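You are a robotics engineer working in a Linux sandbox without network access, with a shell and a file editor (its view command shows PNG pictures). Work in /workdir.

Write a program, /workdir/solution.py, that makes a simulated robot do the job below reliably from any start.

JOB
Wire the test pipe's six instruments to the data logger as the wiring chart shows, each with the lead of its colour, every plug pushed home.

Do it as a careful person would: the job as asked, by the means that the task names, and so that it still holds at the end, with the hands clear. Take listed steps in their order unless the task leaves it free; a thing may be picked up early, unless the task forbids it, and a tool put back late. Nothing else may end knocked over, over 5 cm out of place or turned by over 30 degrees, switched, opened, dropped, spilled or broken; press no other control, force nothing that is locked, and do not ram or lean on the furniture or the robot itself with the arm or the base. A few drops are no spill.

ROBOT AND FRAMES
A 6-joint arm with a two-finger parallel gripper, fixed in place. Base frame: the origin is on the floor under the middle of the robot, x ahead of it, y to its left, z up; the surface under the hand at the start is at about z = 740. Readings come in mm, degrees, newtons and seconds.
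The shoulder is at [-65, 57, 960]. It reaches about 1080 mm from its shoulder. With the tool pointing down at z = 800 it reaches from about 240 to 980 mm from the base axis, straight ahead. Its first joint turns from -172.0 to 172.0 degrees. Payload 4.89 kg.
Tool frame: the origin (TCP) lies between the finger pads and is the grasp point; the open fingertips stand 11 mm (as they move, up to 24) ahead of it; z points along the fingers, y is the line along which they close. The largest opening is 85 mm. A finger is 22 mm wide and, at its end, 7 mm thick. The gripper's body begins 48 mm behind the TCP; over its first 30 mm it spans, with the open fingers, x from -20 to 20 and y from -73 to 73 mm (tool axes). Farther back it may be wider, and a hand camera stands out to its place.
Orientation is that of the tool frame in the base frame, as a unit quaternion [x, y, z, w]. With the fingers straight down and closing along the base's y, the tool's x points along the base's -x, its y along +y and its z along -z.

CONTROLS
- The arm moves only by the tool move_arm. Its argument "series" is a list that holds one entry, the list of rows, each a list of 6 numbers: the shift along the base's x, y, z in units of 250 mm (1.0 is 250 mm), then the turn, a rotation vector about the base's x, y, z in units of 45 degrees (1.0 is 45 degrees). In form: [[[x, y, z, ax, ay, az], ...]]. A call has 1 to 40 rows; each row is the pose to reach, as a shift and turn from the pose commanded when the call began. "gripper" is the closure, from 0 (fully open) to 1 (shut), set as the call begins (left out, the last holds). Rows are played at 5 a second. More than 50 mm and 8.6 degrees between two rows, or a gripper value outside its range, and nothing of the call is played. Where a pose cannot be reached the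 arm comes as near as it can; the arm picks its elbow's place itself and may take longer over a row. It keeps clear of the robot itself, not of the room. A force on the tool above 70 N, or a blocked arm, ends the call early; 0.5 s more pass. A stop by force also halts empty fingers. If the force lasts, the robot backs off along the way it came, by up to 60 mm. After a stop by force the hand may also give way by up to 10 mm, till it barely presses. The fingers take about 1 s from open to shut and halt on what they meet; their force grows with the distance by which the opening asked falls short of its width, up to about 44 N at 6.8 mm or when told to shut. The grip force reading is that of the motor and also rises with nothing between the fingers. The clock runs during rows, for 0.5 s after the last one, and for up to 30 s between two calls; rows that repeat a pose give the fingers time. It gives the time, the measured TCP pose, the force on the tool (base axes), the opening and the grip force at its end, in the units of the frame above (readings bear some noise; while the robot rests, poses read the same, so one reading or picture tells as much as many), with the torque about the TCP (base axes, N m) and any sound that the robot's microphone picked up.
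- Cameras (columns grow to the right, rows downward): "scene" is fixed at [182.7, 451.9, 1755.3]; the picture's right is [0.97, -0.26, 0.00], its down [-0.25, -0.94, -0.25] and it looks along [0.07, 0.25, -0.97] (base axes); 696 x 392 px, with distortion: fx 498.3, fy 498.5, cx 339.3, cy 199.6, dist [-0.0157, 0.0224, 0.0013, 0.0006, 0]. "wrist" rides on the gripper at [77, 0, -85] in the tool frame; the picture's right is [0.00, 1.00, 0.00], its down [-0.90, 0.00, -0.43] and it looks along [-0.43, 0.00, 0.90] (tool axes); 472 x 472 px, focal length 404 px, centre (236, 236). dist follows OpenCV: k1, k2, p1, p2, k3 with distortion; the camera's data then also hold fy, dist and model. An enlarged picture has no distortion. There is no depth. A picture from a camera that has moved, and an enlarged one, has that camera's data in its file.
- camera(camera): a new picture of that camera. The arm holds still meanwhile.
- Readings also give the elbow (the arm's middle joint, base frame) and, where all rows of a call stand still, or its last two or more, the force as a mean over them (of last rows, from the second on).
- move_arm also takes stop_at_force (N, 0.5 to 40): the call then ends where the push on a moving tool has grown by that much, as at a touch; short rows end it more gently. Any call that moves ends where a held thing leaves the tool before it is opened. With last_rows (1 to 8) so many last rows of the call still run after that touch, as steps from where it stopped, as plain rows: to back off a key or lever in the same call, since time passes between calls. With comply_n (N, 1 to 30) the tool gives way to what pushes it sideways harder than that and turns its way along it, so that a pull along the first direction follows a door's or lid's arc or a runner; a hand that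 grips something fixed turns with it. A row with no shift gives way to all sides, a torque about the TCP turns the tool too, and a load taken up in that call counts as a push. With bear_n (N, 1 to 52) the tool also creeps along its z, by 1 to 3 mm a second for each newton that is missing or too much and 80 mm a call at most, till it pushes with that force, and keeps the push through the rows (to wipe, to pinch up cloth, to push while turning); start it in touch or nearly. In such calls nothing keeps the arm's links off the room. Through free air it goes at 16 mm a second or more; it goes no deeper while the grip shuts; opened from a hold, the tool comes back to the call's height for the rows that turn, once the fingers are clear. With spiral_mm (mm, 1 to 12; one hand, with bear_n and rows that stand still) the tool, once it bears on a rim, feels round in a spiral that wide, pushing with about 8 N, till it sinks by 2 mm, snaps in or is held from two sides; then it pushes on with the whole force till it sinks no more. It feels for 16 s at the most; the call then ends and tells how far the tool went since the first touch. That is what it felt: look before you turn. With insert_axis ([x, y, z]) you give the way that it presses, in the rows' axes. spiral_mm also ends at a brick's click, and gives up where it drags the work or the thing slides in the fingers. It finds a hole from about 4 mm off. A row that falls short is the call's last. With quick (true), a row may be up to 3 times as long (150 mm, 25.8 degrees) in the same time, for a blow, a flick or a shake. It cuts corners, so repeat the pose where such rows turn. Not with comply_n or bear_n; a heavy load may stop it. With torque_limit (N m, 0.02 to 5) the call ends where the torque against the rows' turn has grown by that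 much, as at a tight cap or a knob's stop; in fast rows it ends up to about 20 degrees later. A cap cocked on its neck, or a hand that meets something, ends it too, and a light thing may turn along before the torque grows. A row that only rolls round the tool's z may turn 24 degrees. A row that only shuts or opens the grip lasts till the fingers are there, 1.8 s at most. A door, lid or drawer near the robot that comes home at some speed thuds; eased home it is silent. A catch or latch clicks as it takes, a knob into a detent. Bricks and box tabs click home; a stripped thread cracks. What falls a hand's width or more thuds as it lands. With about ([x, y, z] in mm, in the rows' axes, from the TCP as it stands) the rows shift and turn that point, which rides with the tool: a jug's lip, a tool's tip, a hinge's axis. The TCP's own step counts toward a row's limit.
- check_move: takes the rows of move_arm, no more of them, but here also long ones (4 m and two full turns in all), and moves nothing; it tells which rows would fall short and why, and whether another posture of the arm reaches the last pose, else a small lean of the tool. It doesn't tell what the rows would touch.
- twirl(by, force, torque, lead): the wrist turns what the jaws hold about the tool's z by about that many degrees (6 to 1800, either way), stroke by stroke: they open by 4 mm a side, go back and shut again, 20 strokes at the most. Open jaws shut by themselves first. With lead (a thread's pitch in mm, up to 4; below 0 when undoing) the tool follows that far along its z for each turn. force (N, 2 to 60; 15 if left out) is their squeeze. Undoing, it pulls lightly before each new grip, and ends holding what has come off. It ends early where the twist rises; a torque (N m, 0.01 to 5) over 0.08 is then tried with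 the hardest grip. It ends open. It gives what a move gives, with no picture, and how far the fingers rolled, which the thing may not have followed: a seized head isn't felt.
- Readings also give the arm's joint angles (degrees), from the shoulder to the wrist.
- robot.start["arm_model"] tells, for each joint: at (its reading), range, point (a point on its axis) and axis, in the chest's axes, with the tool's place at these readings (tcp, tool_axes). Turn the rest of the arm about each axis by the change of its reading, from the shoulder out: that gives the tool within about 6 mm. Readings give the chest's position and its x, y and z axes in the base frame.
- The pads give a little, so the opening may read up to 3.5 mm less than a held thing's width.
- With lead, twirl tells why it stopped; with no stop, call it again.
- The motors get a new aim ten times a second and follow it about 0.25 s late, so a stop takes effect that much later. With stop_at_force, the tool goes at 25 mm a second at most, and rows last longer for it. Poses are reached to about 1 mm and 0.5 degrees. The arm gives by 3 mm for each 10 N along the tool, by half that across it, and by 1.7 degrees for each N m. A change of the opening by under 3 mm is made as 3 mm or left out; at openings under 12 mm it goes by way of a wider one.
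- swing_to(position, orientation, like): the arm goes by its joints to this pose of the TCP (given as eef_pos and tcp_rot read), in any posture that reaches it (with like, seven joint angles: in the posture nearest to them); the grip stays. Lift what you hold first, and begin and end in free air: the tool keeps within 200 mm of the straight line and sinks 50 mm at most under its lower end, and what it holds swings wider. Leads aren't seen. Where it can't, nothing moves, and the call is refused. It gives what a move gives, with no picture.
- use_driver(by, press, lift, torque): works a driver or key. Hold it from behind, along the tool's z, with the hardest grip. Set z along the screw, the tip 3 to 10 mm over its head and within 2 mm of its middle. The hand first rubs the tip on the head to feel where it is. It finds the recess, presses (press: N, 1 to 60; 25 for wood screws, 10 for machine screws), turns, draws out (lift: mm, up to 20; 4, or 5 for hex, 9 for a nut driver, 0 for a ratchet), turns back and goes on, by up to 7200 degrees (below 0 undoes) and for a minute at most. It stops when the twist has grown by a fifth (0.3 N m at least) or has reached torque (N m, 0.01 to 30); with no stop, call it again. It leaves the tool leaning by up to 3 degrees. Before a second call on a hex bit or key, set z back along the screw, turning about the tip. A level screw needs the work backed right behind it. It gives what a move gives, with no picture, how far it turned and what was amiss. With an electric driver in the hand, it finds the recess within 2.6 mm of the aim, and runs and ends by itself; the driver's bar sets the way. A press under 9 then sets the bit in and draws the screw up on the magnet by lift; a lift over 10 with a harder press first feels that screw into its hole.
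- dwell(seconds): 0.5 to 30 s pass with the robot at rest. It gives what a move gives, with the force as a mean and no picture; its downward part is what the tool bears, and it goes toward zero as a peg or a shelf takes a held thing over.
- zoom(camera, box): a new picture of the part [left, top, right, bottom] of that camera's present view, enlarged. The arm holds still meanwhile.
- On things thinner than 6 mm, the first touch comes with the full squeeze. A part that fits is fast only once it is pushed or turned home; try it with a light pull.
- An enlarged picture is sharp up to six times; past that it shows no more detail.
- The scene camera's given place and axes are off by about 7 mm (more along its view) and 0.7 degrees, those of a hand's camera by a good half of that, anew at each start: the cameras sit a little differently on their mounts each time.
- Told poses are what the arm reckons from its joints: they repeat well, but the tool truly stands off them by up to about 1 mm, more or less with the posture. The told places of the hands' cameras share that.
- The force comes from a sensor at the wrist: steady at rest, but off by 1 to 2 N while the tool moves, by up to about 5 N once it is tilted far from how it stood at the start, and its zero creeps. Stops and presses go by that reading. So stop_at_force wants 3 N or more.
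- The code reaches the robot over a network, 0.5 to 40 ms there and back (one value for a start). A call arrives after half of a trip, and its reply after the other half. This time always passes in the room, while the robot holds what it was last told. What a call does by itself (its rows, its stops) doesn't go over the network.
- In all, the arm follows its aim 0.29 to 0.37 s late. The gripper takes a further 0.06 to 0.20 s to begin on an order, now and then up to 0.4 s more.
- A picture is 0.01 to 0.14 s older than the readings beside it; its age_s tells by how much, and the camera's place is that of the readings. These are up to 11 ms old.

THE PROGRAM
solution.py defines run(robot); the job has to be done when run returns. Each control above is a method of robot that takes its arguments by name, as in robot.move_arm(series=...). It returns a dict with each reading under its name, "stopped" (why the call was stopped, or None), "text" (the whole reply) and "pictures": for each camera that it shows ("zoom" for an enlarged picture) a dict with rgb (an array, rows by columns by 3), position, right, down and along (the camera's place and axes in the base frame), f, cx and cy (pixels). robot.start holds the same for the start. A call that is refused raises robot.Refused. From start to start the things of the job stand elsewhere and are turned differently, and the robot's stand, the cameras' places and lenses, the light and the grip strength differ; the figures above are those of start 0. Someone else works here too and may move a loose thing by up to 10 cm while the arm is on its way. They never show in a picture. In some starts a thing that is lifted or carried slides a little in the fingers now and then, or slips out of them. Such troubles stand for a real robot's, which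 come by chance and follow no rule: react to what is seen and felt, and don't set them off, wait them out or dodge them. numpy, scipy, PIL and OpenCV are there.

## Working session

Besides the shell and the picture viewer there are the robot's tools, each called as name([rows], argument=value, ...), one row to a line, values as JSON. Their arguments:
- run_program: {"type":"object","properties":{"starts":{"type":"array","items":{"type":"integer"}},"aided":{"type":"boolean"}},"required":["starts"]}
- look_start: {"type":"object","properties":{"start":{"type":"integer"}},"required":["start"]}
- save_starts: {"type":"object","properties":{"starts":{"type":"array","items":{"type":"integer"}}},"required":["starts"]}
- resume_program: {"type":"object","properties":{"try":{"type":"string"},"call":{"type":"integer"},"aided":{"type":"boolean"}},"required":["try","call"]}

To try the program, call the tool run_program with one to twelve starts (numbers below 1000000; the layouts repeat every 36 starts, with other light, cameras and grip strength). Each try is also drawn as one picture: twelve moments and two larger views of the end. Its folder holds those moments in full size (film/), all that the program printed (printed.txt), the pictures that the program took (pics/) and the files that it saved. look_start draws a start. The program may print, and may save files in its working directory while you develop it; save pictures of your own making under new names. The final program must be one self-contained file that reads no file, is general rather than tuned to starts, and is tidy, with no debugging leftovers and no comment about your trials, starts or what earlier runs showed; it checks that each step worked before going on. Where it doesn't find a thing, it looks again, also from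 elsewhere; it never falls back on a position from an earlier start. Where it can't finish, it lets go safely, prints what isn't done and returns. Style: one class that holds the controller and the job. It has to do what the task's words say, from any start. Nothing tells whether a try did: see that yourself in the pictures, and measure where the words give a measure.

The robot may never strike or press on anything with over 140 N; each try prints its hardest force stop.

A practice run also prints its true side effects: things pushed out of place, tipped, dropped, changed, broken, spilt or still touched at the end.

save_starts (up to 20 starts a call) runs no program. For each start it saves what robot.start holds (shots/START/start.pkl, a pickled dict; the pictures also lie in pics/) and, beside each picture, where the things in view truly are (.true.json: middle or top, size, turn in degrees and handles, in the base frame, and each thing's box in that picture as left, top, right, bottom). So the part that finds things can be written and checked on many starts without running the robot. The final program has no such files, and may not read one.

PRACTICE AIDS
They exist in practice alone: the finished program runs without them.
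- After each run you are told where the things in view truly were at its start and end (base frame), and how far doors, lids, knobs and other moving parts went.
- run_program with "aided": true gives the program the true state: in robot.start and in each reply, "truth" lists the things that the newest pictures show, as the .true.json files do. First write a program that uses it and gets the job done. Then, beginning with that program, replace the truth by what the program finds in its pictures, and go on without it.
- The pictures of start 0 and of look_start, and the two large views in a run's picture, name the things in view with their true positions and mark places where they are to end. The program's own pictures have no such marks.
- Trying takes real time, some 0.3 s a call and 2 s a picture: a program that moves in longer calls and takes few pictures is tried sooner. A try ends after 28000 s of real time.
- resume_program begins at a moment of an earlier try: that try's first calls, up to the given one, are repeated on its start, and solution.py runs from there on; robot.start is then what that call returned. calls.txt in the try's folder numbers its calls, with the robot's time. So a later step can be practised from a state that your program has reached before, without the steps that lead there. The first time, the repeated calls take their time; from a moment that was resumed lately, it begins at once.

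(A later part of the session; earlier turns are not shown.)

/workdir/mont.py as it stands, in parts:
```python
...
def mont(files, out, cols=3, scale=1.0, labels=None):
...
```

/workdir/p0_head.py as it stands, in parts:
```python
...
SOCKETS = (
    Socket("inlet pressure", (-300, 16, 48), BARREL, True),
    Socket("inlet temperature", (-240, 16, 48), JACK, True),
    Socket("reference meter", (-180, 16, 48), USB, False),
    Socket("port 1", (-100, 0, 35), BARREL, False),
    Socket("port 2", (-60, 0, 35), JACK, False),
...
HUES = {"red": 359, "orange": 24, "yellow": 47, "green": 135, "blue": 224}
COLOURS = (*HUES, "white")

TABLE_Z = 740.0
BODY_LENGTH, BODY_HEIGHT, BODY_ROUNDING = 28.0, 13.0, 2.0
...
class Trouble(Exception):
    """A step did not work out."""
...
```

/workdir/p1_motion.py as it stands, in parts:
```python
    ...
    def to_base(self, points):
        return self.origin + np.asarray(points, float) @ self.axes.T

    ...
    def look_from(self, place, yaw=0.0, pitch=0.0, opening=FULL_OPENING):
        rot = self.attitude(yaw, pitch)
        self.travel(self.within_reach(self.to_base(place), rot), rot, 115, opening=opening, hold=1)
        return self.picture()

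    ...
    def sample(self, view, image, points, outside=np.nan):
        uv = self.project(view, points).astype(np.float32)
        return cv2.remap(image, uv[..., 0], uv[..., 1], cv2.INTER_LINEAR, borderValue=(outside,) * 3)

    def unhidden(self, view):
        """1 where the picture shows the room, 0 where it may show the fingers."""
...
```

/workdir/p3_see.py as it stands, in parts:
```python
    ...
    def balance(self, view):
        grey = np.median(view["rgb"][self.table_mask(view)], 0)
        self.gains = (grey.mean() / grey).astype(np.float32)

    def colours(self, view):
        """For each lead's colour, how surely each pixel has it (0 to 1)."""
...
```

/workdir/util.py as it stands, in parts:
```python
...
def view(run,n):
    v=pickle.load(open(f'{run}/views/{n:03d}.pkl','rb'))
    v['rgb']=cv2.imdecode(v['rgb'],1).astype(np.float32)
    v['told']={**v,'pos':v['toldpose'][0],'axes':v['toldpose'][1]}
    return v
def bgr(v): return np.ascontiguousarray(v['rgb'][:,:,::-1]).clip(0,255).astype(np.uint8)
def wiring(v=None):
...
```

```bash
cd /workdir && cat p2_bench.py p3_see.py
```

```text
    # ---------------------------------------------------------------- finding the bench

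    @staticmethod
    def bench_pattern():
        """Points on and round the pipe and logger, with how light and how coppery each should look."""
        points = []
        for x in range(-108, 109, 24):
            points += [(x, 28, 65, 0, 0), (x, 0, 22, 0, 0), (x, -28, 0, 0.8, 0)]
        for side in (-1, 1):
            for dx in (-10, 10):
                points += [(side * 180 + dx, 28, 63, 0, 0), (side * 180 + dx, 16, 42, 0, 0)]
                points += [(side * x + dx, y, 63, 0.9, 0) for x in (240, 300) for y in (30, 58)]
            for x in (180, 240, 300):
                points += [(side * x, -20, 0, 0.8, 0), (side * x, 24, 14, 0, 0)]
            points += [(side * 338, 58, 45, 0, 0), (side * 400, 40, 0, 0.8, 0), (side * 400, 0, 0, 0.8, 0)]
            points += [(side * x, 58, 38, 0.4, 1) for x in (352, 356)]
        return np.array(points, float)

    def bench_scores(self, view, image, poses):
        pattern = self.bench_pattern()
        wanted = pattern[:, 3] - pattern[:, 3].mean()
        scores = []
        for part in np.array_split(poses, len(poses) // 8000 + 1):
            cos, sin = np.cos(np.radians(part[:, 2:])), np.sin(np.radians(part[:, 2:]))
            x = part[:, :1] + pattern[:, 0] * sin + pattern[:, 1] * cos
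            y = part[:, 1:2] - pattern[:, 0] * cos + pattern[:, 1] * sin
            seen = self.sample(view, image, np.stack([x, y, np.broadcast_to(pattern[:, 2] + TABLE_Z, x.shape)], -1))
            valid = np.isfinite(seen[..., 0])
            light, copper = np.moveaxis(np.nan_to_num(seen), -1, 0)
            light = (light - light.sum(1, keepdims=True) / np.maximum(valid.sum(1, keepdims=True), 1)) * valid
            match = light @ wanted / np.linalg.norm(wanted) / np.sqrt((light ** 2).sum(1) + 0.01 * len(pattern))
            scores.append(match + 0.2 * copper @ pattern[:, 4] / pattern[:, 4].sum())
        return np.concatenate(scores)

    def bench_guesses(self, view):
        """The best matches of the bench in a view, as (score, (x, y, heading)), the best first."""
        rgb = view["rgb"] / np.median(view["rgb"], (0, 1))
        copper = cv2.dilate(np.clip((rgb[..., 0] - rgb[..., 2]) / 0.4, 0, 1), np.ones((3, 3)))
        image = np.dstack([np.minimum(rgb.mean(2), 1.2), copper]).astype(np.float32)
        hidden = self.unhidden(view) == 0
        coarse, fine = (np.where(hidden[..., None], np.float32(np.nan), cv2.GaussianBlur(image, (0, 0), blur))
                        for blur in (2.0, 1.2))
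        x, y, skew = (a.ravel() for a in np.meshgrid(*[np.arange(-1100, 1100, 16.0)] * 2, np.arange(-48, 49, 4.0)))
        uv = self.project(view, np.c_[x, y, np.full(len(x), TABLE_Z)])
        keep = (np.abs(np.hypot(x, y) - 750) < 300) & ((uv > 0) & (uv < image.shape[1::-1])).all(1)
        poses = np.c_[x, y, np.degrees(np.arctan2(y, x)) + skew][keep]
        if not len(poses):
            return []
        scores, guesses = self.bench_scores(view, coarse, poses), []
        near = np.stack(np.meshgrid(*[np.arange(-24, 25, 3.0)] * 2, np.arange(-5, 5.1)), -1).reshape(-1, 3)
        for _ in range(4):
            pose = poses[scores.argmax()]
            scores[np.hypot(*(poses[:, :2] - pose[:2]).T) < 60] = -1
            local = self.bench_scores(view, fine, pose + near)
            guesses.append((local.max(), tuple(pose + near[local.argmax()])))
        return sorted(guesses, reverse=True)

    def socket_matches(self, view, socket, reach, grain=0.2):
        """How well the socket's look fits at each shift along its face, up to reach each way; None if not in view."""
        half = np.array(socket.kind.hole) + 2.0
        x, z = np.meshgrid(*[np.arange(-round(h / grain), round(h / grain) + 1) * grain for h in half])
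        if socket.kind.round:
            edge = np.hypot(x, z) - socket.kind.hole[0]
        else:
            edge = np.maximum(np.abs(x) - socket.kind.hole[0], np.abs(z) - socket.kind.hole[1])
        look = np.where(edge < 0, 0.1, np.where(edge < 0.8, 0.7, 0.75 if socket.light else 0.22))
        x, z = np.meshgrid(*[np.arange(-(n // 2) - round(reach / grain), n // 2 + round(reach / grain) + 1) * grain
                             for n in look.shape[::-1]])
        points = self.to_base(socket.place + np.stack([x, 0 * x, z], -1))
        patch = self.sample(view, view["rgb"].mean(2), points)
        if not np.isfinite(patch).all():
            return None
        pixel = np.linalg.norm(self.to_base(socket.place) - view["pos"]) / view["f"][0]
        look = cv2.GaussianBlur(look.astype(np.float32), (0, 0), max(pixel, 0.2) / grain)
        return cv2.matchTemplate(patch, look, cv2.TM_CCOEFF_NORMED)

    @staticmethod
    def peak(scores, grain=0.2):
        """The height of a map's peak and its shift from the map's middle."""
        row, col = np.unravel_index(scores.argmax(), scores.shape)
        shift = np.array([col, row], float) - np.array(scores.shape[::-1]) // 2
        if 0 < row < len(scores) - 1 and 0 < col < scores.shape[1] - 1:
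            for k, (a, b, c) in enumerate((scores[row, col - 1:col + 2], scores[row - 1:row + 2, col])):
                shift[k] += 0.5 * (a - c) / min(a - 2 * b + c, -1e-9)
            return scores[row, col], shift * grain
        return 0.0, shift * grain

    def sight_sockets(self, view, reach):
        """The sockets that a view shows, each with the pixel of its middle."""
        clear = cv2.erode(self.unhidden(view), np.ones((25, 25)))
        maps = {s: self.socket_matches(view, s, reach) for s in SOCKETS
                if self.sample(view, clear, self.to_base([[s.place]]), 0)[0, 0] > 0.5}
        maps = {s: m for s, m in maps.items() if m is not None}
        if not maps:
            return []
        _, common = self.peak(sum(ndimage.maximum_filter(m, 7) + 0.3 * m for m in maps.values()))
        span = (np.arange(len(next(iter(maps.values())))) * 0.2) - reach
        far = np.hypot(span[None] - common[0], span[:, None] - common[1]) > 3.5
        found = []
        for socket, scores in maps.items():
            score, (dx, dz) = self.peak(np.where(far, scores - 1, scores))
            if score > 0.65:
                found.append((socket, self.project(view, self.to_base(np.add(socket.place, (dx, 0, dz))))))
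        return found

    def adjust(self, sightings):
        """Fits the bench's pose and the camera's mount to the sightings; returns their typical miss in pixels."""
        def misses(values):
            self.set_bench(*values[:4])
            errors = [self.project(self.remounted(view["told"], values[4:]), self.to_base(socket.place)) - pixel
                      for view, found in sightings for socket, pixel in found]
            return np.r_[np.ravel(errors), (values[2] - TABLE_Z) / 4, values[4:7] / 8, values[7:] / 0.8]

        heading = np.degrees(np.arctan2(self.axes[1, 1], self.axes[0, 1]))
        fit = least_squares(misses, np.r_[self.origin, heading, self.mount], loss="soft_l1", f_scale=1.0)
        self.mount = fit.x[4:]
        return np.median(np.abs(misses(fit.x)[:-7]))

    def gauge_bench(self):
        """Looks at the sockets from several sides, which places both the bench and the camera on its mount."""
        sightings = []
        for place, yaw, pitch in (((0, -110, 150), 0, 38), ((-235, -70, 115), 0, 40), ((-70, -35, 115), -35, 12),
                                  ((0, -5, 120), 0, 0), ((70, -35, 115), 35, 12), ((235, -70, 115), 0, 40)):
            view = self.look_from(place, yaw, pitch)
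            found = self.sight_sockets(view, 14 if len(sightings) < 2 else 8)
            if len(found) >= 2:
                sightings.append((view, found))
                miss = self.adjust(sightings)
                self.log("gauge", len(found), round(miss, 2), self.origin.round(1), self.mount.round(2))  #DBG
            elif not sightings:
                return False
        return len(sightings) >= 4 and miss < 1.5

    def find_bench(self):
        """Turns the hand's camera to where the scene camera suggests, then all round; goes near only when sure."""
        scene = self.view_of(self.robot.start["pictures"]["scene"])
        bearing = np.degrees(np.arctan2(self.pos[1], self.pos[0]))
        post = np.r_[self.pos[:2] * min(1.0, 500 / np.hypot(*self.pos[:2])), TABLE_Z + 470]
        aims = [np.array(pose[:2]) for score, pose in self.bench_guesses(scene) if score > 0.6][:2]
        aims += [self.turn(UP, bearing + swing)[:2, 0] * 800 for swing in (0, 25, -25, 50, -50)]
        for aim in aims:
            toward = aim - post[:2]
            self.set_bench(*aim, TABLE_Z, np.degrees(np.arctan2(toward[1], toward[0])))
            pitch = np.clip(np.degrees(np.arctan2(np.linalg.norm(toward) + 100, 480)) - 18, 0, 40)
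            guesses = self.bench_guesses(self.look_from(self.to_bench(post), 0, pitch))
            self.log("bench", np.round(aim), [(round(float(s), 2), np.round(p)) for s, p in guesses[:2]])  #DBG
            if not guesses or guesses[0][0] < 0.72:
                continue
            x, y, heading = guesses[0][1]
            self.set_bench(x, y, TABLE_Z, heading)
            guesses = self.bench_guesses(self.look_from((0, -270, 470), 0, 20))
            self.log("bench2", [(round(float(s), 2), np.round(p)) for s, p in guesses[:2]])  #DBG
            if guesses and guesses[0][0] > 0.78 and np.hypot(guesses[0][1][0] - x, guesses[0][1][1] - y) < 80:
                x, y, heading = guesses[0][1]
                self.set_bench(x, y, TABLE_Z, heading)
                if self.gauge_bench():
                    return
                self.mount = np.zeros(6)
        raise Trouble("the data logger was not found")

    # ---------------------------------------------------------------- seeing leads and plugs

    def bench_points(self, view, height):
        """For each pixel, the point in the bench frame where its ray meets the level at this height."""
        rows, cols = view["rgb"].shape[:2]
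        uv = np.stack(np.meshgrid(np.arange(cols), np.arange(rows)), -1) + 0.5
        rays = np.dstack([(uv - view["centre"]) / view["f"], np.ones((rows, cols))]) @ view["axes"].T @ self.axes
        eye = self.to_bench(view["pos"])
        return eye + rays * ((height - eye[2]) / np.minimum(rays[..., 2:], -1e-3))

    def table_mask(self, view):
        """The pixels that show the table in front of the sockets, or things on it."""
        x, y, _ = np.moveaxis(self.bench_points(view, 0.0), -1, 0)
        return (self.unhidden(view) > 0) & (y < np.where(np.abs(x) < 145, -2, 14)) & (y > -480) & (np.abs(x) < 560)

    def balance(self, view):
        grey = np.median(view["rgb"][self.table_mask(view)], 0)
        self.gains = (grey.mean() / grey).astype(np.float32)

    def colours(self, view):
        """For each lead's colour, how surely each pixel has it (0 to 1)."""
        if "colours" not in view:
            rgb = cv2.GaussianBlur(view["rgb"], (0, 0), 0.6) * self.gains
            hue, saturation, value = cv2.split(cv2.cvtColor(rgb, cv2.COLOR_RGB2HSV))
            vivid = np.clip((saturation - 0.28) / 0.24, 0, 1) * np.clip((value - 22) / 18, 0, 1)
            maps = {name: vivid * (np.abs((hue - middle + 180) % 360 - 180) < (12.5 if middle % 300 < 60 else 30))
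                    for name, middle in HUES.items()}
            table = self.table_mask(view)
            light, plain = rgb.mean(2), table & (saturation < 0.2)
            blur = 14 * view["f"][0] / (view["pos"][2] - self.origin[2]) / 8
            small, weight = cv2.resize(light, None, fx=1 / 8, fy=1 / 8, interpolation=cv2.INTER_NEAREST), None
            usable = cv2.resize(plain.astype(np.float32), small.shape[::-1], interpolation=cv2.INTER_NEAREST)
            level = np.median(light[plain]) if plain.any() else light.mean()
            for _ in range(3):
                weight = usable * (np.abs(small / level - 0.95) < 0.25) + 1e-4
                level = cv2.GaussianBlur(small * weight, (0, 0), blur) / cv2.GaussianBlur(weight, (0, 0), blur)
            ratio = light / np.maximum(cv2.resize(level, light.shape[::-1]), 1)
            maps["white"] = np.clip((ratio - 1.12) / 0.16, 0, 1) * plain
            view["colours"] = {name: m.astype(np.float32) for name, m in maps.items()}
        return view["colours"]

    def edge_image(self, view, colour):
        """An image that drops at the outline of a thing of this colour."""
        key = "edges of " + colour
        if key not in view:
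            rgb = cv2.GaussianBlur(view["rgb"], (0, 0), 0.9) * self.gains
            light = rgb.mean(2)
            chroma = rgb - light[..., None]
            if colour == "white":
                view[key] = np.log(np.maximum(light - 1.5 * np.linalg.norm(chroma, axis=2), 0) + 40).astype(np.float32)
            else:
                tint = np.cos(np.radians(HUES[colour] - np.array([0, 120, 240]))) / np.sqrt(1.5)
                along = chroma @ tint
                aside = np.sqrt(np.maximum((chroma ** 2).sum(2) - along ** 2, 0))
                view[key] = (np.maximum(along - 1.2 * aside, 0) / (0.5 * light + 45)).astype(np.float32)
        return view[key]

    @staticmethod
    def grid(xs, ys, z=0.0):
        return np.stack([*np.meshgrid(xs, ys), np.full((len(ys), len(xs)), z)], -1).reshape(-1, 3)

    def find_plugs(self, view, colour):
        """The plugs of this colour that lie in a view, by their outline from above, the clearest first."""
        maps = self.colours(view)
        own = maps[colour] * self.table_mask(view)
        for socket, seated in self.seated.items():
            if seated == colour:
                own = own * ~self.plug_mask(view, self.seated_plug(socket), 2.0)
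        others = np.clip(sum(m for name, m in maps.items() if name != colour), 0, 1)
        floor = self.bench_points(view, BODY_HEIGHT / 2)
        pixel = (view["pos"][2] - self.origin[2]) / view["f"][0]
        thick = cv2.distanceTransform((own > 0.5).astype(np.uint8), cv2.DIST_L2, 3) * pixel > 3.6
        thick = cv2.dilate(thick.astype(np.uint8), np.ones((int(5 / pixel) | 1,) * 2)) > 0
        spots = np.unique((floor[thick][:, :2] / 1.5).round(), axis=0) * 1.5
        if not len(spots):
            return []
        spots = spots[np.linspace(0, len(spots) - 1, min(len(spots), 3000)).astype(int)]
        half = self.kind(colour).width / 2
        parts = ((self.grid(np.linspace(-12, 12, 7), np.linspace(2 - half, half - 2, 3)), 1.0, own + 0.5 * others),
                 (self.grid([-17, -20, -23, -27], [0]), 0.4, own + 0.5 * others),
                 (self.grid([18.5, 21], [-4.5, -2.5, 2.5, 4.5]), -0.5, own),
                 (self.grid([-21, -25], [-6.5, 6.5]), -0.3, own),
                 (self.grid([-10, 0, 10], [-half - 4.5, half + 4.5]), -0.7, own))
        centres = self.to_base(np.c_[spots, np.full(len(spots), BODY_HEIGHT / 2)])
        rots = [self.axes @ self.turn(UP, yaw) for yaw in range(0, 360, 8)]
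        scores = np.array([sum(weight * self.sample(view, image, centres[:, None] + points @ rot.T, 0.0).mean(1)
                               for points, weight, image in parts) / 1.4 for rot in rots])
        scores = 0.7 * scores + 0.3 * ndimage.uniform_filter1d(scores, 3, axis=0, mode="wrap")
        plugs = []
        while scores.max() > 0.62 and len(plugs) < 4:
            turn, spot = np.unravel_index(scores.argmax(), scores.shape)
            plugs.append(Plug(colour, centres[spot], rots[turn], float(scores.max())))
            local = np.abs((centres - centres[spot]) @ rots[turn])
            scores[:, (local[:, 0] < 26) & (local[:, 1] < 10)] = 0
        return plugs

    def kind(self, colour):
        return self.plan[colour][0].kind

    def seated_plug(self, socket):
        colour = next(colour for colour, ends in self.plan.items() if socket in ends)
        return Plug(colour, self.to_base(np.subtract(socket.place, (0, BODY_LENGTH / 2, 0))),
                    self.axes @ self.turn(UP, 90), 1.0)

    def body_corners(self, colour, margin):
        half = np.array([BODY_LENGTH, self.kind(colour).width, BODY_HEIGHT]) / 2 + margin
        return half * [(x, y, z) for x in (-1, 1) for y in (-1, 1) for z in (-1, 1)]

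    def plug_mask(self, view, plug, margin):
        mask = np.zeros(view["rgb"].shape[:2], np.uint8)
        outline = self.project(view, plug.pos + self.body_corners(plug.colour, margin) @ plug.rot.T)
        return cv2.fillConvexPoly(mask, cv2.convexHull(outline.round().astype(np.int32)), 1) > 0

    def outline(self, view, plug):
        """Points on the plug's outline in a view with their outward normals, both in the plug's frame."""
        eye = (view["pos"] - plug.pos) @ plug.rot
        corners = self.body_corners(plug.colour, -BODY_ROUNDING)
        flat = self.project(view, plug.pos + corners @ plug.rot.T).astype(np.float32)
        ring = corners[cv2.convexHull(flat, returnPoints=False).ravel()]
        sides = np.cross(np.roll(ring, -1, 0) - ring, ring - eye)
        sides *= np.sign((sides * ring).sum(1, keepdims=True)) / np.linalg.norm(sides, axis=1, keepdims=True)
        points, normals = [], []
        for a, b, side, before in zip(ring, np.roll(ring, -1, 0), sides, np.roll(sides, 1, 0)):
            count = int(np.linalg.norm(np.cross(b - a, eye)) / np.linalg.norm(eye) / 1.5) + 1
            spokes = [(a + (b - a) * (k + 0.5) / count, side) for k in range(count)]
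            spokes += [(a, before * share + side * (1 - share)) for share in (0.3, 0.7)]
            for core, normal in spokes:
                normal = normal / np.linalg.norm(normal)
                points.append(core + BODY_ROUNDING * normal)
                normals.append(normal)
        across = np.cross([1, 0, 0], eye)
        across /= np.linalg.norm(across)
        clear = [p[0] > -8 or abs(p @ across) > SLEEVE_RADII[0] + 0.5 for p in points]
        points, normals = [p for p, c in zip(points, clear) if c], [n for n, c in zip(normals, clear) if c]
        for side in (-across, across):
            for share in (0.35, 0.5, 0.65, 0.8):
                radius = SLEEVE_RADII[0] + share * (SLEEVE_RADII[1] - SLEEVE_RADII[0])
                points.append(side * radius - [BODY_LENGTH / 2 + share * SLEEVE_LENGTH, 0, 0])
                normals.append(side)
        return np.array(points), np.array(normals)

    def edge_marks(self, view, plug, reach):
        """Where the picture has an edge near each outline point: points, image normals, offsets along them, weights."""
        points, normals = self.outline(view, plug)
        world = plug.pos + points @ plug.rot.T
        pixels = self.project(view, world)
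        stride = self.project(view, world + normals @ plug.rot.T) - pixels
        offsets = np.arange(-reach - 0.3, reach + 0.35, 0.1)
        uv = (pixels[:, None] + offsets[:, None] * stride[:, None]).astype(np.float32)
        profile = cv2.remap(self.edge_image(view, plug.colour), uv[..., 0], uv[..., 1], cv2.INTER_LINEAR,
                            borderValue=np.nan)
        drop = np.nan_to_num(profile[:, :-6] - profile[:, 6:])
        offsets = offsets[3:-3]
        best = (drop * (1 - 0.4 * (offsets / reach) ** 2)).argmax(1)
        top = drop[np.arange(len(drop)), best]
        near = np.clip(drop - 0.6 * top[:, None], 0, None) * (np.abs(offsets - offsets[best, None]) < 0.7) + 1e-9
        found = (near * offsets).sum(1) / near.sum(1)
        scale = np.linalg.norm(stride, axis=1)
        normal = stride / scale[:, None] ** 2
        weight = np.clip(top / (0.12 * np.minimum(scale / 2.5, 1)) - 0.3, 0, 1)
        return points, normal, (pixels * normal).sum(1) + found, weight

    def fit_plug(self, views, plug, spread, reaches=(3.0, 1.6, 0.9)):
        """Fits a plug's pose to its outline; spread is how far it may be off (shift, then turn, in its own frame).

        The score of the result is the share of the outline that has an edge on it, in the view where that is least.
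        """
        def posed(change):
            return plug._replace(pos=plug.pos + plug.rot @ change[:3],
                                 rot=plug.rot @ Rotation.from_rotvec(change[3:], degrees=True).as_matrix())

        def gaps(change, marks):
            now = posed(change)
            return [(self.project(view, now.pos + points @ now.rot.T) * normal).sum(1) - offset
                    for view, (points, normal, offset, _) in zip(views, marks)]

        def misses(change, marks, noise):
            robust = [mark[3] * np.sign(gap) * np.sqrt(np.log1p((gap / noise) ** 2))
                      for gap, mark in zip(gaps(change, marks), marks)]
            return np.r_[np.concatenate(robust) * 0.7, change / spread]

        change = np.zeros(6)
        for reach in reaches:
            marks = [self.edge_marks(view, posed(change), reach) for view in views]
            change = least_squares(misses, change, args=(marks, reach / 4), x_scale=spread, max_nfev=25).x
        score = min(np.mean((np.abs(gap) < 0.5) * mark[3]) for gap, mark in zip(gaps(change, marks), marks))
        return posed(change)._replace(score=float(score))
```

```bash
cd /workdir && cat dbg.py run_collect.py util.py mont.py t_plug.py; ls runs shots | head -100
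```

```text
    def log(self, *a):  #DBG
        print(f"[{self.reading['time']:.0f} v{getattr(self, 'nviews', 0)}]", *a, file=open("log.txt", "a"))  #DBG
    def keep(self, view):  #DBG
        import pickle, os  #DBG
        self.nviews = getattr(self, "nviews", 0) + 1  #DBG
        os.makedirs("views", exist_ok=True)  #DBG
        v = {k: x for k, x in view.items() if k != "told"}  #DBG
        v["rgb"] = cv2.imencode(".png", view["rgb"].astype(np.uint8))[1]  #DBG
        v["bench"] = (self.origin, self.axes, self.mount)  #DBG
        v["state"] = (self.gains, [(SOCKETS.index(s), c) for s, c in self.seated.items()])  #DBG
        v["toldpose"] = (view["told"]["pos"], view["told"]["axes"])  #DBG
        pickle.dump(v, open(f"views/{self.nviews:03d}.pkl", "wb"))  #DBG


def run(robot):
    w = Wiring(robot)
    w.find_bench()
    w.look_from((0, -230, 290), 0, 52)
    for x in (-230, 0, 230):
        w.look_from((x, -60, 290), 0, -8)
import json, numpy as np, cv2
def cam(f):
    d=json.load(open(f.replace('.png','.json')))
    for k in ('position','right','down','along'): d[k]=np.array(d[k],float)
    d['rgb']=cv2.imread(f)[:,:,::-1].copy()
    return d
def ray(c,u,v):
    x=(u-c['cx'])/c['f']; y=(v-c['cy'])/c.get('fy',c['f'])
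    if 'dist' in c:
        p=cv2.undistortPoints(np.array([[[x,y]]],float),np.eye(3),np.array(c['dist'],float))[0,0]; x,y=p
    return c['along']+x*c['right']+y*c['down']
def onz(c,u,v,z):
    r=ray(c,u,v); return c['position']+r*(z-c['position'][2])/r[2]
def proj(c,P):
    d=np.asarray(P,float)-c['position']; z=d@c['along']
    return np.stack([c['cx']+c['f']*(d@c['right'])/z,c['cy']+c.get('fy',c['f'])*(d@c['down'])/z],-1)
def tri(obs):
    A=np.zeros((3,3));b=np.zeros(3)
    for c,u,v in obs:
        r=ray(c,u,v); r/=np.linalg.norm(r); M=np.eye(3)-np.outer(r,r); A+=M;b+=M@c['position']
    return np.linalg.solve(A,b)
def projd(c,P):
    d=np.asarray(P,float)-c['position']; z=d@c['along']
    x=(d@c['right'])/z; y=(d@c['down'])/z
    if 'dist' in c:
        k1,k2,p1,p2,k3=c['dist']; r2=x*x+y*y; g=1+k1*r2+k2*r2**2+k3*r2**3
        x,y=x*g+2*p1*x*y+p2*(r2+2*x*x),y*g+p1*(r2+2*y*y)+2*p2*x*y
    return np.stack([c['cx']+c['f']*x,c['cy']+c.get('fy',c['f'])*y],-1)
def rect(c,O,A,B,ar,br,s,grid=None):
    a=np.arange(ar[0],ar[1],s); b=np.arange(br[1],br[0],-s)
    P=O+a[None,:,None]*A+b[:,None,None]*B
    uv=projd(c,P).astype(np.float32)
    im=cv2.remap(np.ascontiguousarray(c['rgb'][:,:,::-1]),uv[...,0],uv[...,1],cv2.INTER_CUBIC)
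    if grid:
        for x in range(int(np.ceil(ar[0]/grid)*grid),int(ar[1]),grid):
            k=int((x-ar[0])/s); im[::4,k]=(0,255,0); cv2.putText(im,str(x),(k+2,10),0,0.35,(0,255,255),1)
        for y in range(int(np.ceil(br[0]/grid)*grid),int(br[1]),grid):
            k=min(int((br[1]-y)/s),len(im)-1); im[k,::4]=(0,255,0); cv2.putText(im,str(y),(0,k-2),0,0.35,(0,255,255),1)
    return im
import pickle, glob
def view(run,n):
    v=pickle.load(open(f'{run}/views/{n:03d}.pkl','rb'))
    v['rgb']=cv2.imdecode(v['rgb'],1).astype(np.float32)
    v['told']={**v,'pos':v['toldpose'][0],'axes':v['toldpose'][1]}
    return v
def bgr(v): return np.ascontiguousarray(v['rgb'][:,:,::-1]).clip(0,255).astype(np.uint8)
def wiring(v=None):
    import solution as S
    class R: pass
    r=R(); r.start=pickle.load(open('/workdir/shots/0/start.pkl','rb')); w=S.Wiring(r); w.log=lambda *a:print(*a)
    if v is not None: w.origin,w.axes,w.mount=v['bench']
    K=S.SOCKETS; w.plan={'red':(K[0],K[3]),'yellow':(K[1],K[4]),'blue':(K[2],K[6]),'green':(K[5],K[9]),'orange':(K[7],K[10]),'white':(K[8],K[11])}
    if v is not None and 'state' in v: w.gains=v['state'][0]; w.seated={K[i]:c for i,c in v['state'][1]}
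    return w

def draw(w,v,im,p,col=(0,255,0),k=1):
    pts,_=w.outline(v,p)
    for u in w.project(v,p.pos+pts@p.rot.T): cv2.circle(im,tuple((((u+.5)*k-.5)*16).astype(int)),12,col,-1,cv2.LINE_AA,4)
import sys, cv2, numpy as np
def mont(files, out, cols=3, scale=1.0, labels=None):
    ims=[cv2.imread(f) if isinstance(f,str) else f for f in files]
    ims=[cv2.resize(i,None,fx=scale,fy=scale,interpolation=cv2.INTER_AREA if scale<1 else cv2.INTER_CUBIC) for i in ims]
    h=max(i.shape[0] for i in ims); w=max(i.shape[1] for i in ims)
    rows=(len(ims)+cols-1)//cols
    M=np.zeros((rows*h,cols*w,3),np.uint8)
    for k,i in enumerate(ims):
        i=i.copy()
        if labels: cv2.putText(i,str(labels[k]),(4,16),0,0.55,(0,255,255),2)
        M[k//cols*h:k//cols*h+i.shape[0],k%cols*w:k%cols*w+i.shape[1]]=i
    cv2.imwrite(out,M)
if __name__=='__main__':
    mont(sys.argv[4:],sys.argv[1],int(sys.argv[2]),float(sys.argv[3]),[f.split('/')[-1][:-4] for f in sys.argv[4:]])
from util import *
from mont import mont
import time, solution as S
ims=[]
for run,ns in (('009_start34',(10,11,12)),('009_start18',(10,11,12)),('009_start22',(10,11,12)),('008_start27',(9,10,11))):
    T=[t for t in json.load(open(f"shots/{run.split('start')[1]}/pics/000_scene.true.json"))['things'] if 'plug' in t['name']]
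    for n in ns:
        v=view('runs/'+run,n); w=wiring(v); w.balance(v); im=bgr(v); t0=time.time(); out=[]
        for c in S.COLOURS:
            for p in w.find_plugs(v,c):
                q=w.fit_plug([v],p,np.array([4,4,1,2,2,10.]))
                draw(w,v,im,q)
                tt=[t for t in T if t['name'].startswith(c)]
                e=''
                if tt:
                    off=(w.kind(c).pin-10)/2
                    t=min(tt,key=lambda t:np.linalg.norm(t['centre']-q.pos)); 
                    e=str(((q.pos+off*q.rot[:,0]-t['centre'])@q.rot).round(1)[:2])+str(round((np.degrees(np.arctan2(q.rot[1,0],q.rot[0,0]))-t['yaw']-90+180)%360-180))
                out.append(f'{c[0]} {p.score:.2f} {q.score:.2f} {e}')
        print(run,n,round(time.time()-t0,1),' | '.join(out)); ims.append(im)
mont(ims,'tmp/a.png',4)
runs:
002_start1
004_start0
005_start0
006_start0
007_start0
008_start22
008_start27
008_start3
008_start34
009_start18
009_start22
009_start27
009_start34
009_start9

shots:
0
1
10
11
12
13
14
15
16
17
18
19
2
20
21
22
23
24
25
26
27
28
29
3
30
31
32
33
34
35
4
5
6
7
8
9
```

```bash
cd /workdir && python -c "
from util import *
from mont import mont
ims=[];lab=[]
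for run in ('009_start34','009_start18','009_start22'):
    for n in (9,10,11,12):
        ims.append(bgr(view('runs/'+run,n))); lab.append(f'{run} {n}')
mont(ims,'tmp/a.png',4,1.0,lab)
"
```

```text
(no output)
```

View /workdir/tmp/a.png

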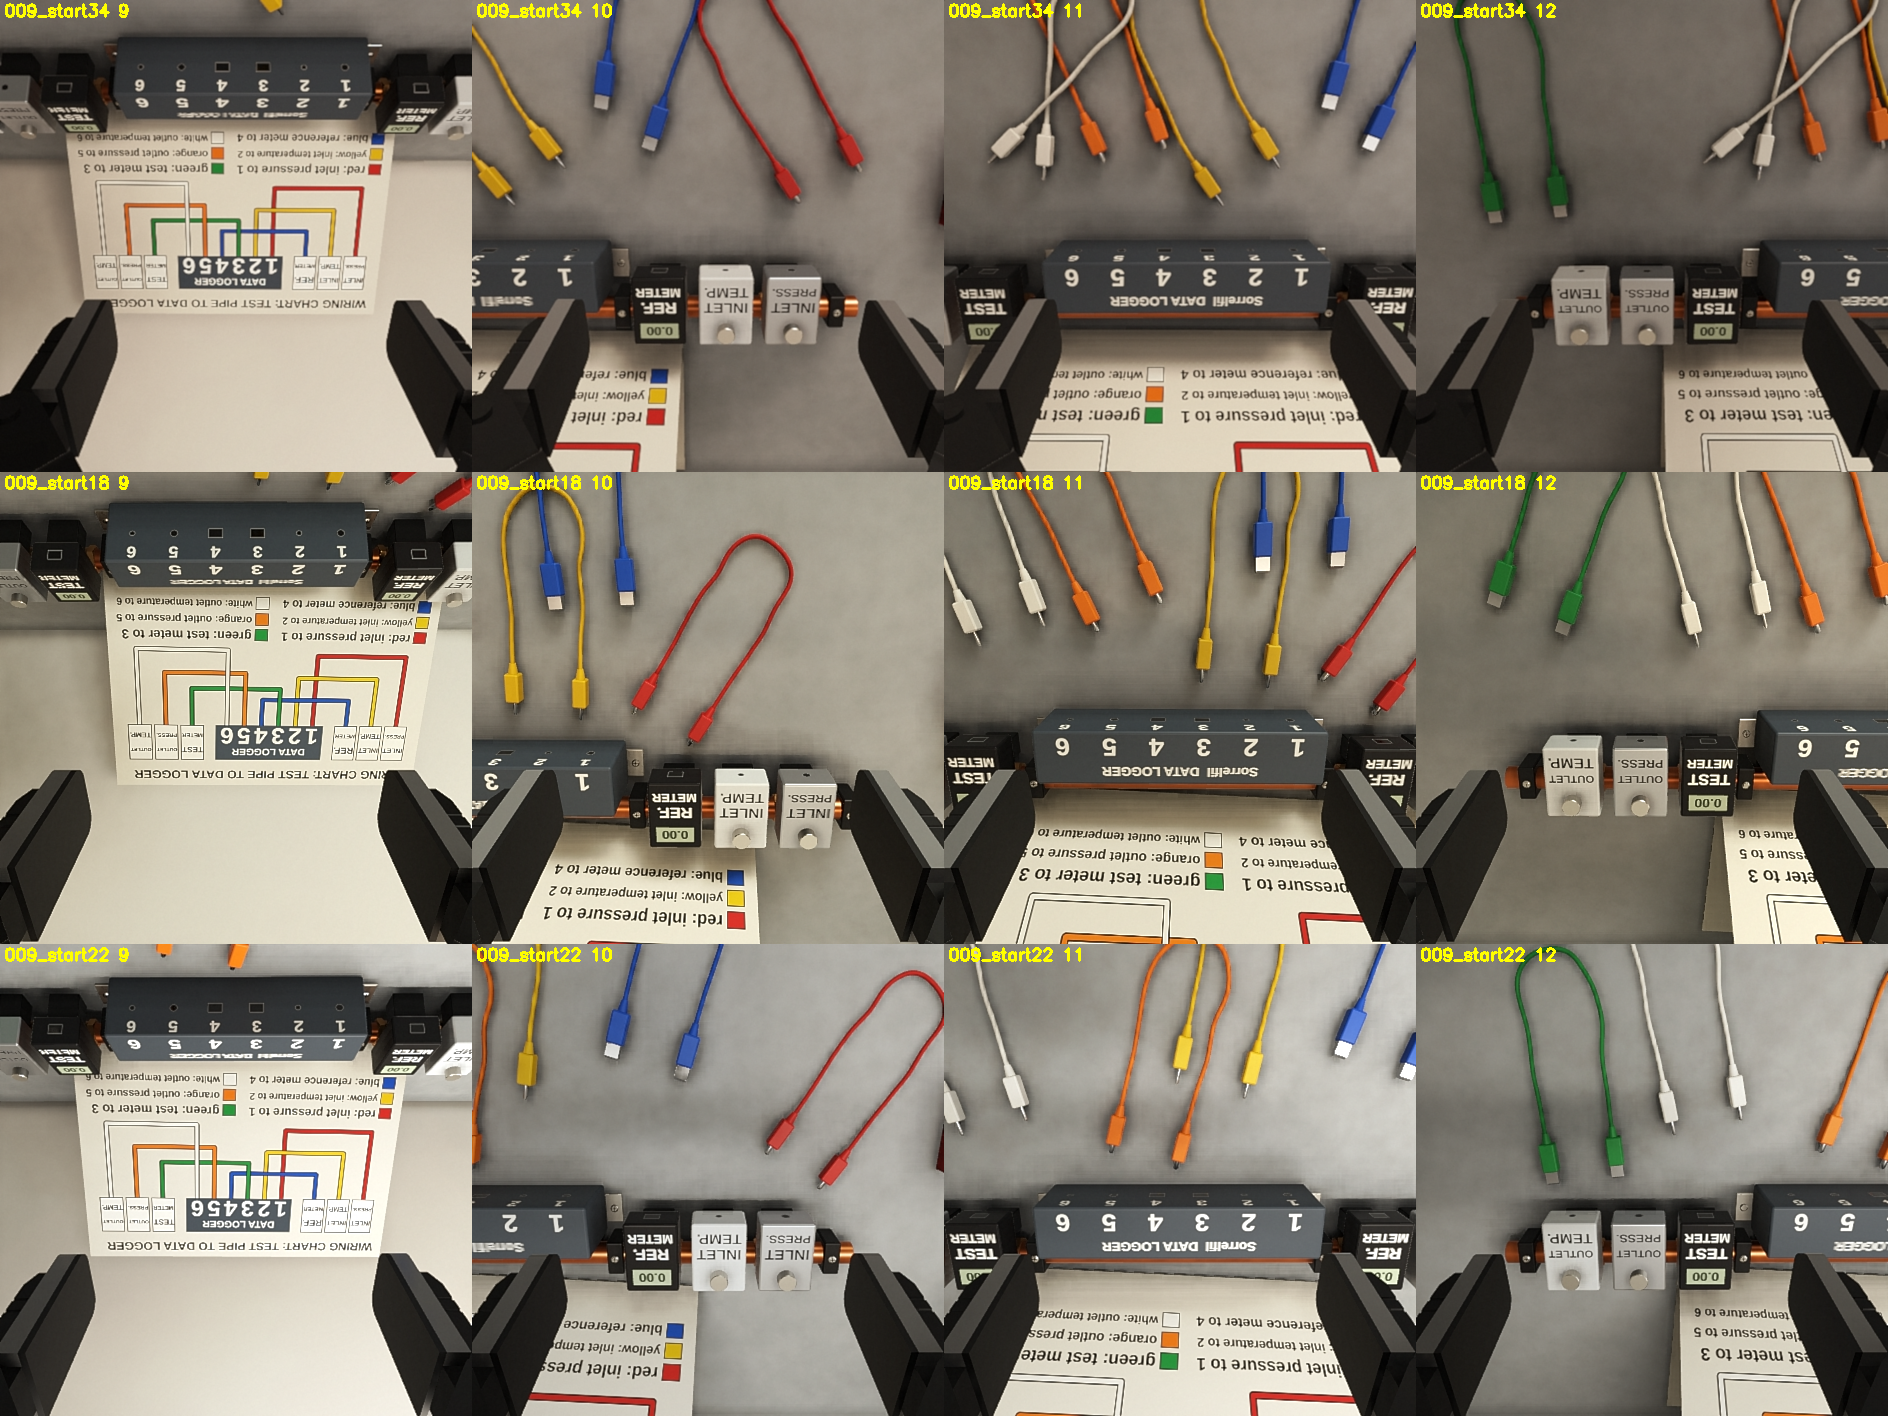

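View /workdir/start0/pics/000_scene.png

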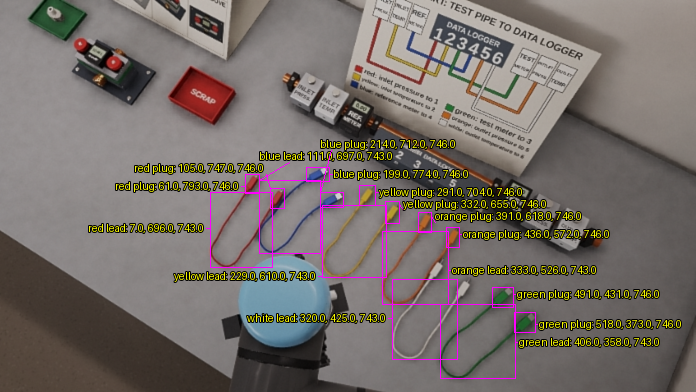

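```bash
cd /workdir && cat > t_chart.py <<'EOF'
from util import *
from mont import mont
ims=[]
for run in ('009_start34','009_start18','009_start22'):
    v=view('runs/'+run,9); w=wiring(v)
    x,s=np.meshgrid(np.arange(-300,300.),np.arange(340,60,-1.))
    P=w.to_base(np.stack([x,95+s*0.5,s*0.866],-1))
    im=w.sample(v,v['rgb'],P,0.0)
    ims.append(np.ascontiguousarray(im[:,:,::-1]).astype(np.uint8))
mont(ims,'tmp/a.png',2,1.5)
EOF
python t_chart.py
```

```text
(no output)
```

View /workdir/tmp/a.png

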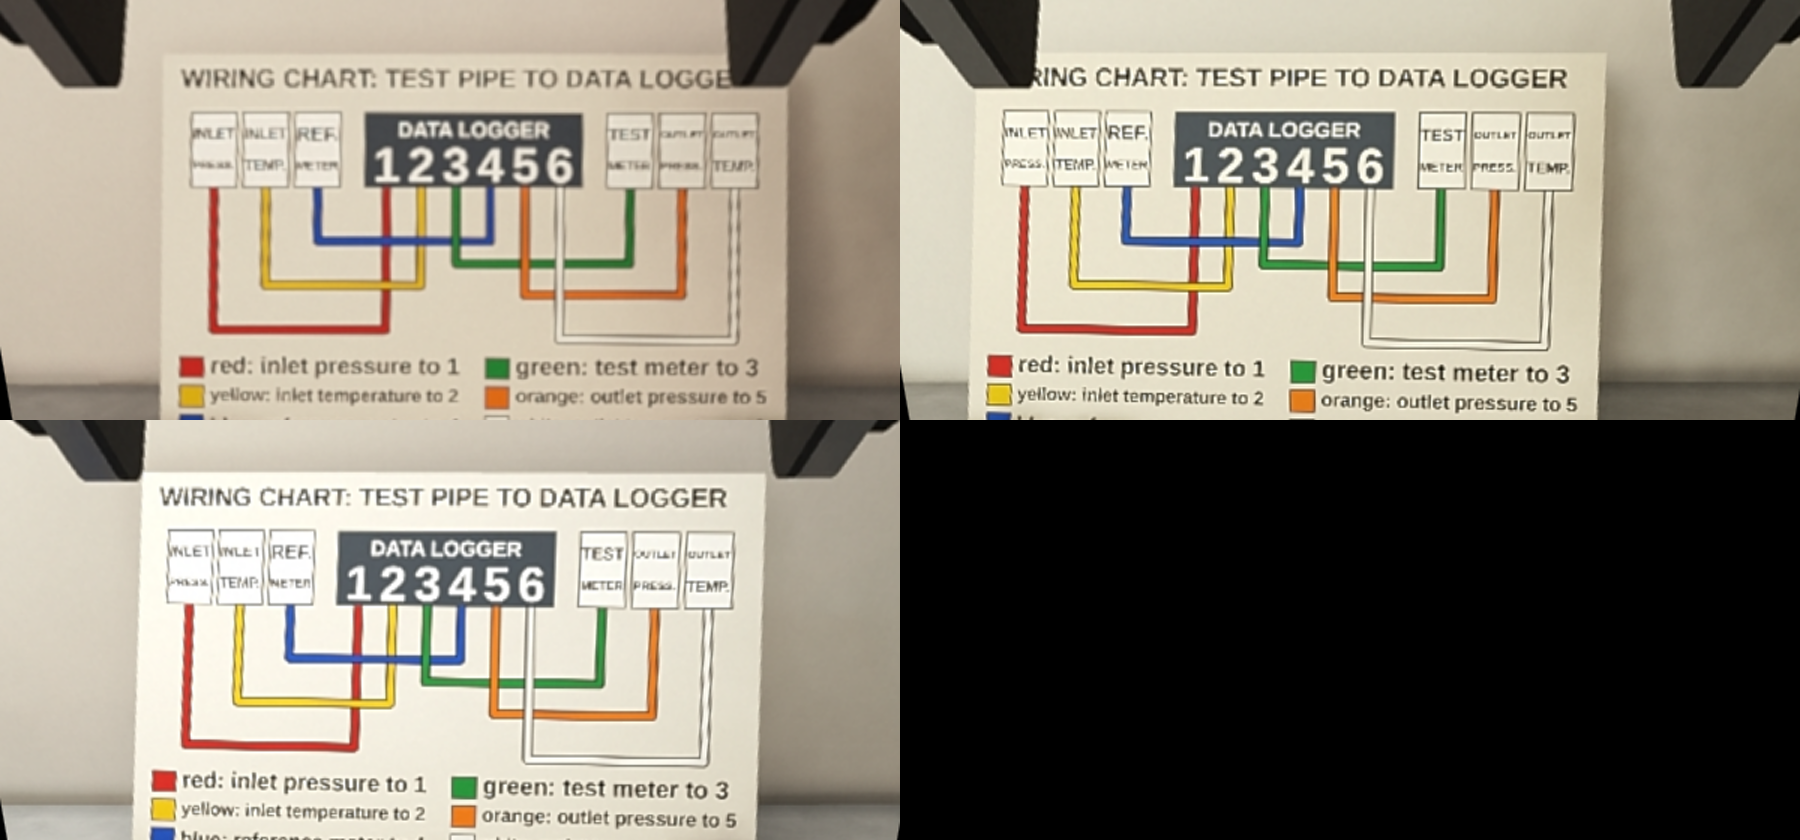

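```bash
cd /workdir && cat > p4_chart.py <<'EOF'

    # ---------------------------------------------------------------- the wiring chart

    def chart_plan(self, view):
        """Each colour's two sockets, from the lines that leave the chart's picture of the rig; None if unreadable."""
        x, slant = np.meshgrid(np.arange(-340.0, 340), np.arange(380.0, 70, -1))
        sheet = self.to_base(np.stack([x, 95 + 0.5 * slant, 0.866 * slant], -1))
        light = self.sample(view, view["rgb"].mean(2), sheet, 255.0)
        dark = (light < 0.55 * np.median(light)) & (self.sample(view, self.unhidden(view), sheet, 0.0) > 0.5)
        dark &= self.sample(view, sum(self.colours(view)[colour] for colour in HUES), sheet, 0.0) < 0.5
        solid = ndimage.binary_opening(ndimage.binary_fill_holes(dark), np.ones((15, 15)))
        shapes, _ = cv2.findContours(solid.astype(np.uint8), cv2.RETR_EXTERNAL, cv2.CHAIN_APPROX_SIMPLE)
        maps = np.array([self.sample(view, self.colours(view)[colour], sheet, 0.0) for colour in HUES])
        for shape in sorted(shapes, key=cv2.contourArea, reverse=True):
            corners = cv2.boxPoints(cv2.minAreaRect(shape))
            left, right = sorted(sorted(corners, key=lambda corner: corner[1])[2:], key=lambda corner: corner[0])
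            along = (right - left) / LOGGER_WIDTH
            down, ends = np.array([-along[1], along[0]]), {}
            for socket in SOCKETS:
                u, v = np.meshgrid(socket.place[0] + np.arange(-14, 15), np.arange(14, 40))
                spots = (left + right) / 2 + u[..., None] * along + v[..., None] * down
                shares = [ndimage.map_coordinates(m, spots.T[::-1], order=1).mean() for m in maps]
                ends.setdefault(COLOURS[np.argmax([*shares, 0.05])], []).append(socket)
            if all(len(pair) == 2 and pair[0].kind == pair[1].kind
                   and pair[0].name.startswith("port") != pair[1].name.startswith("port") for pair in ends.values()):
                return {colour: tuple(pair) for colour, pair in ends.items()}
        return None

    def read_chart(self):
        for place, yaw, pitch in (((0, -200, 290), 0, 48), ((0, -120, 300), 0, 40), ((-80, -200, 300), -12, 45),
                                  ((80, -200, 300), 12, 45), ((0, -280, 330), 0, 42)):
            self.plan = self.chart_plan(self.look_from(place, yaw, pitch))
            if self.plan:
                return
        raise Trouble("the wiring chart could not be read")
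EOF
sed -i 's/^TABLE_Z = 740.0/TABLE_Z, LOGGER_WIDTH = 740.0, 250.0/' p0_head.py
cat p0_head.py p1_motion.py p2_bench.py p3_see.py p4_chart.py dbg.py run_collect.py > solution.py
cat > t_chart.py <<'EOF'
from util import *
import time
for run in ('009_start34','009_start18','009_start22'):
    v=view('runs/'+run,9); w=wiring(v); w.balance(view('runs/'+run,11)); t=time.time()
    p=w.chart_plan(v); print(p and {c:[s.name for s in e] for c,e in p.items()}, time.time()-t)
EOF
python t_chart.py
```

```text
{'red': ['inlet pressure', 'port 1'], 'yellow': ['inlet temperature', 'port 2'], 'blue': ['reference meter', 'port 4'], 'green': ['port 3', 'test meter'], 'orange': ['port 5', 'outlet pressure'], 'white': ['port 6', 'outlet temperature']} 0.14712858200073242
{'red': ['inlet pressure', 'port 1'], 'yellow': ['inlet temperature', 'port 2'], 'blue': ['reference meter', 'port 4'], 'green': ['port 3', 'test meter'], 'orange': ['port 5', 'outlet pressure'], 'white': ['port 6', 'outlet temperature']} 0.14472293853759766
{'red': ['inlet pressure', 'port 1'], 'yellow': ['inlet temperature', 'port 2'], 'blue': ['reference meter', 'port 4'], 'green': ['port 3', 'test meter'], 'orange': ['port 5', 'outlet pressure'], 'white': ['port 6', 'outlet temperature']} 0.13378620147705078
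```

```bash
cd /workdir && ls runs/005_start0/pics runs/006_start0/pics | head -60; python mont.py tmp/a.png 3 1.2 runs/005_start0/pics/026_wrist.png runs/005_start0/pics/028_wrist.png runs/005_start0/pics/029_zoom.png
```

```text
runs/005_start0/pics:
000_scene.json
000_scene.png
000_wrist.json
000_wrist.png
002_wrist.json
002_wrist.png
004_wrist.json
004_wrist.png
005_zoom.json
005_zoom.png
008_wrist.json
008_wrist.png
010_wrist.json
010_wrist.png
011_zoom.json
011_zoom.png
013_wrist.json
013_wrist.png
015_wrist.json
015_wrist.png
016_zoom.json
016_zoom.png
019_wrist.json
019_wrist.png
021_wrist.json
021_wrist.png
026_wrist.json
026_wrist.png
028_wrist.json
028_wrist.png
029_zoom.json
029_zoom.png
030_scene.json
030_scene.png

runs/006_start0/pics:
030_zoom.json
030_zoom.png
032_zoom.json
032_zoom.png
048_zoom.json
048_zoom.png
053_wrist.json
053_wrist.png
```

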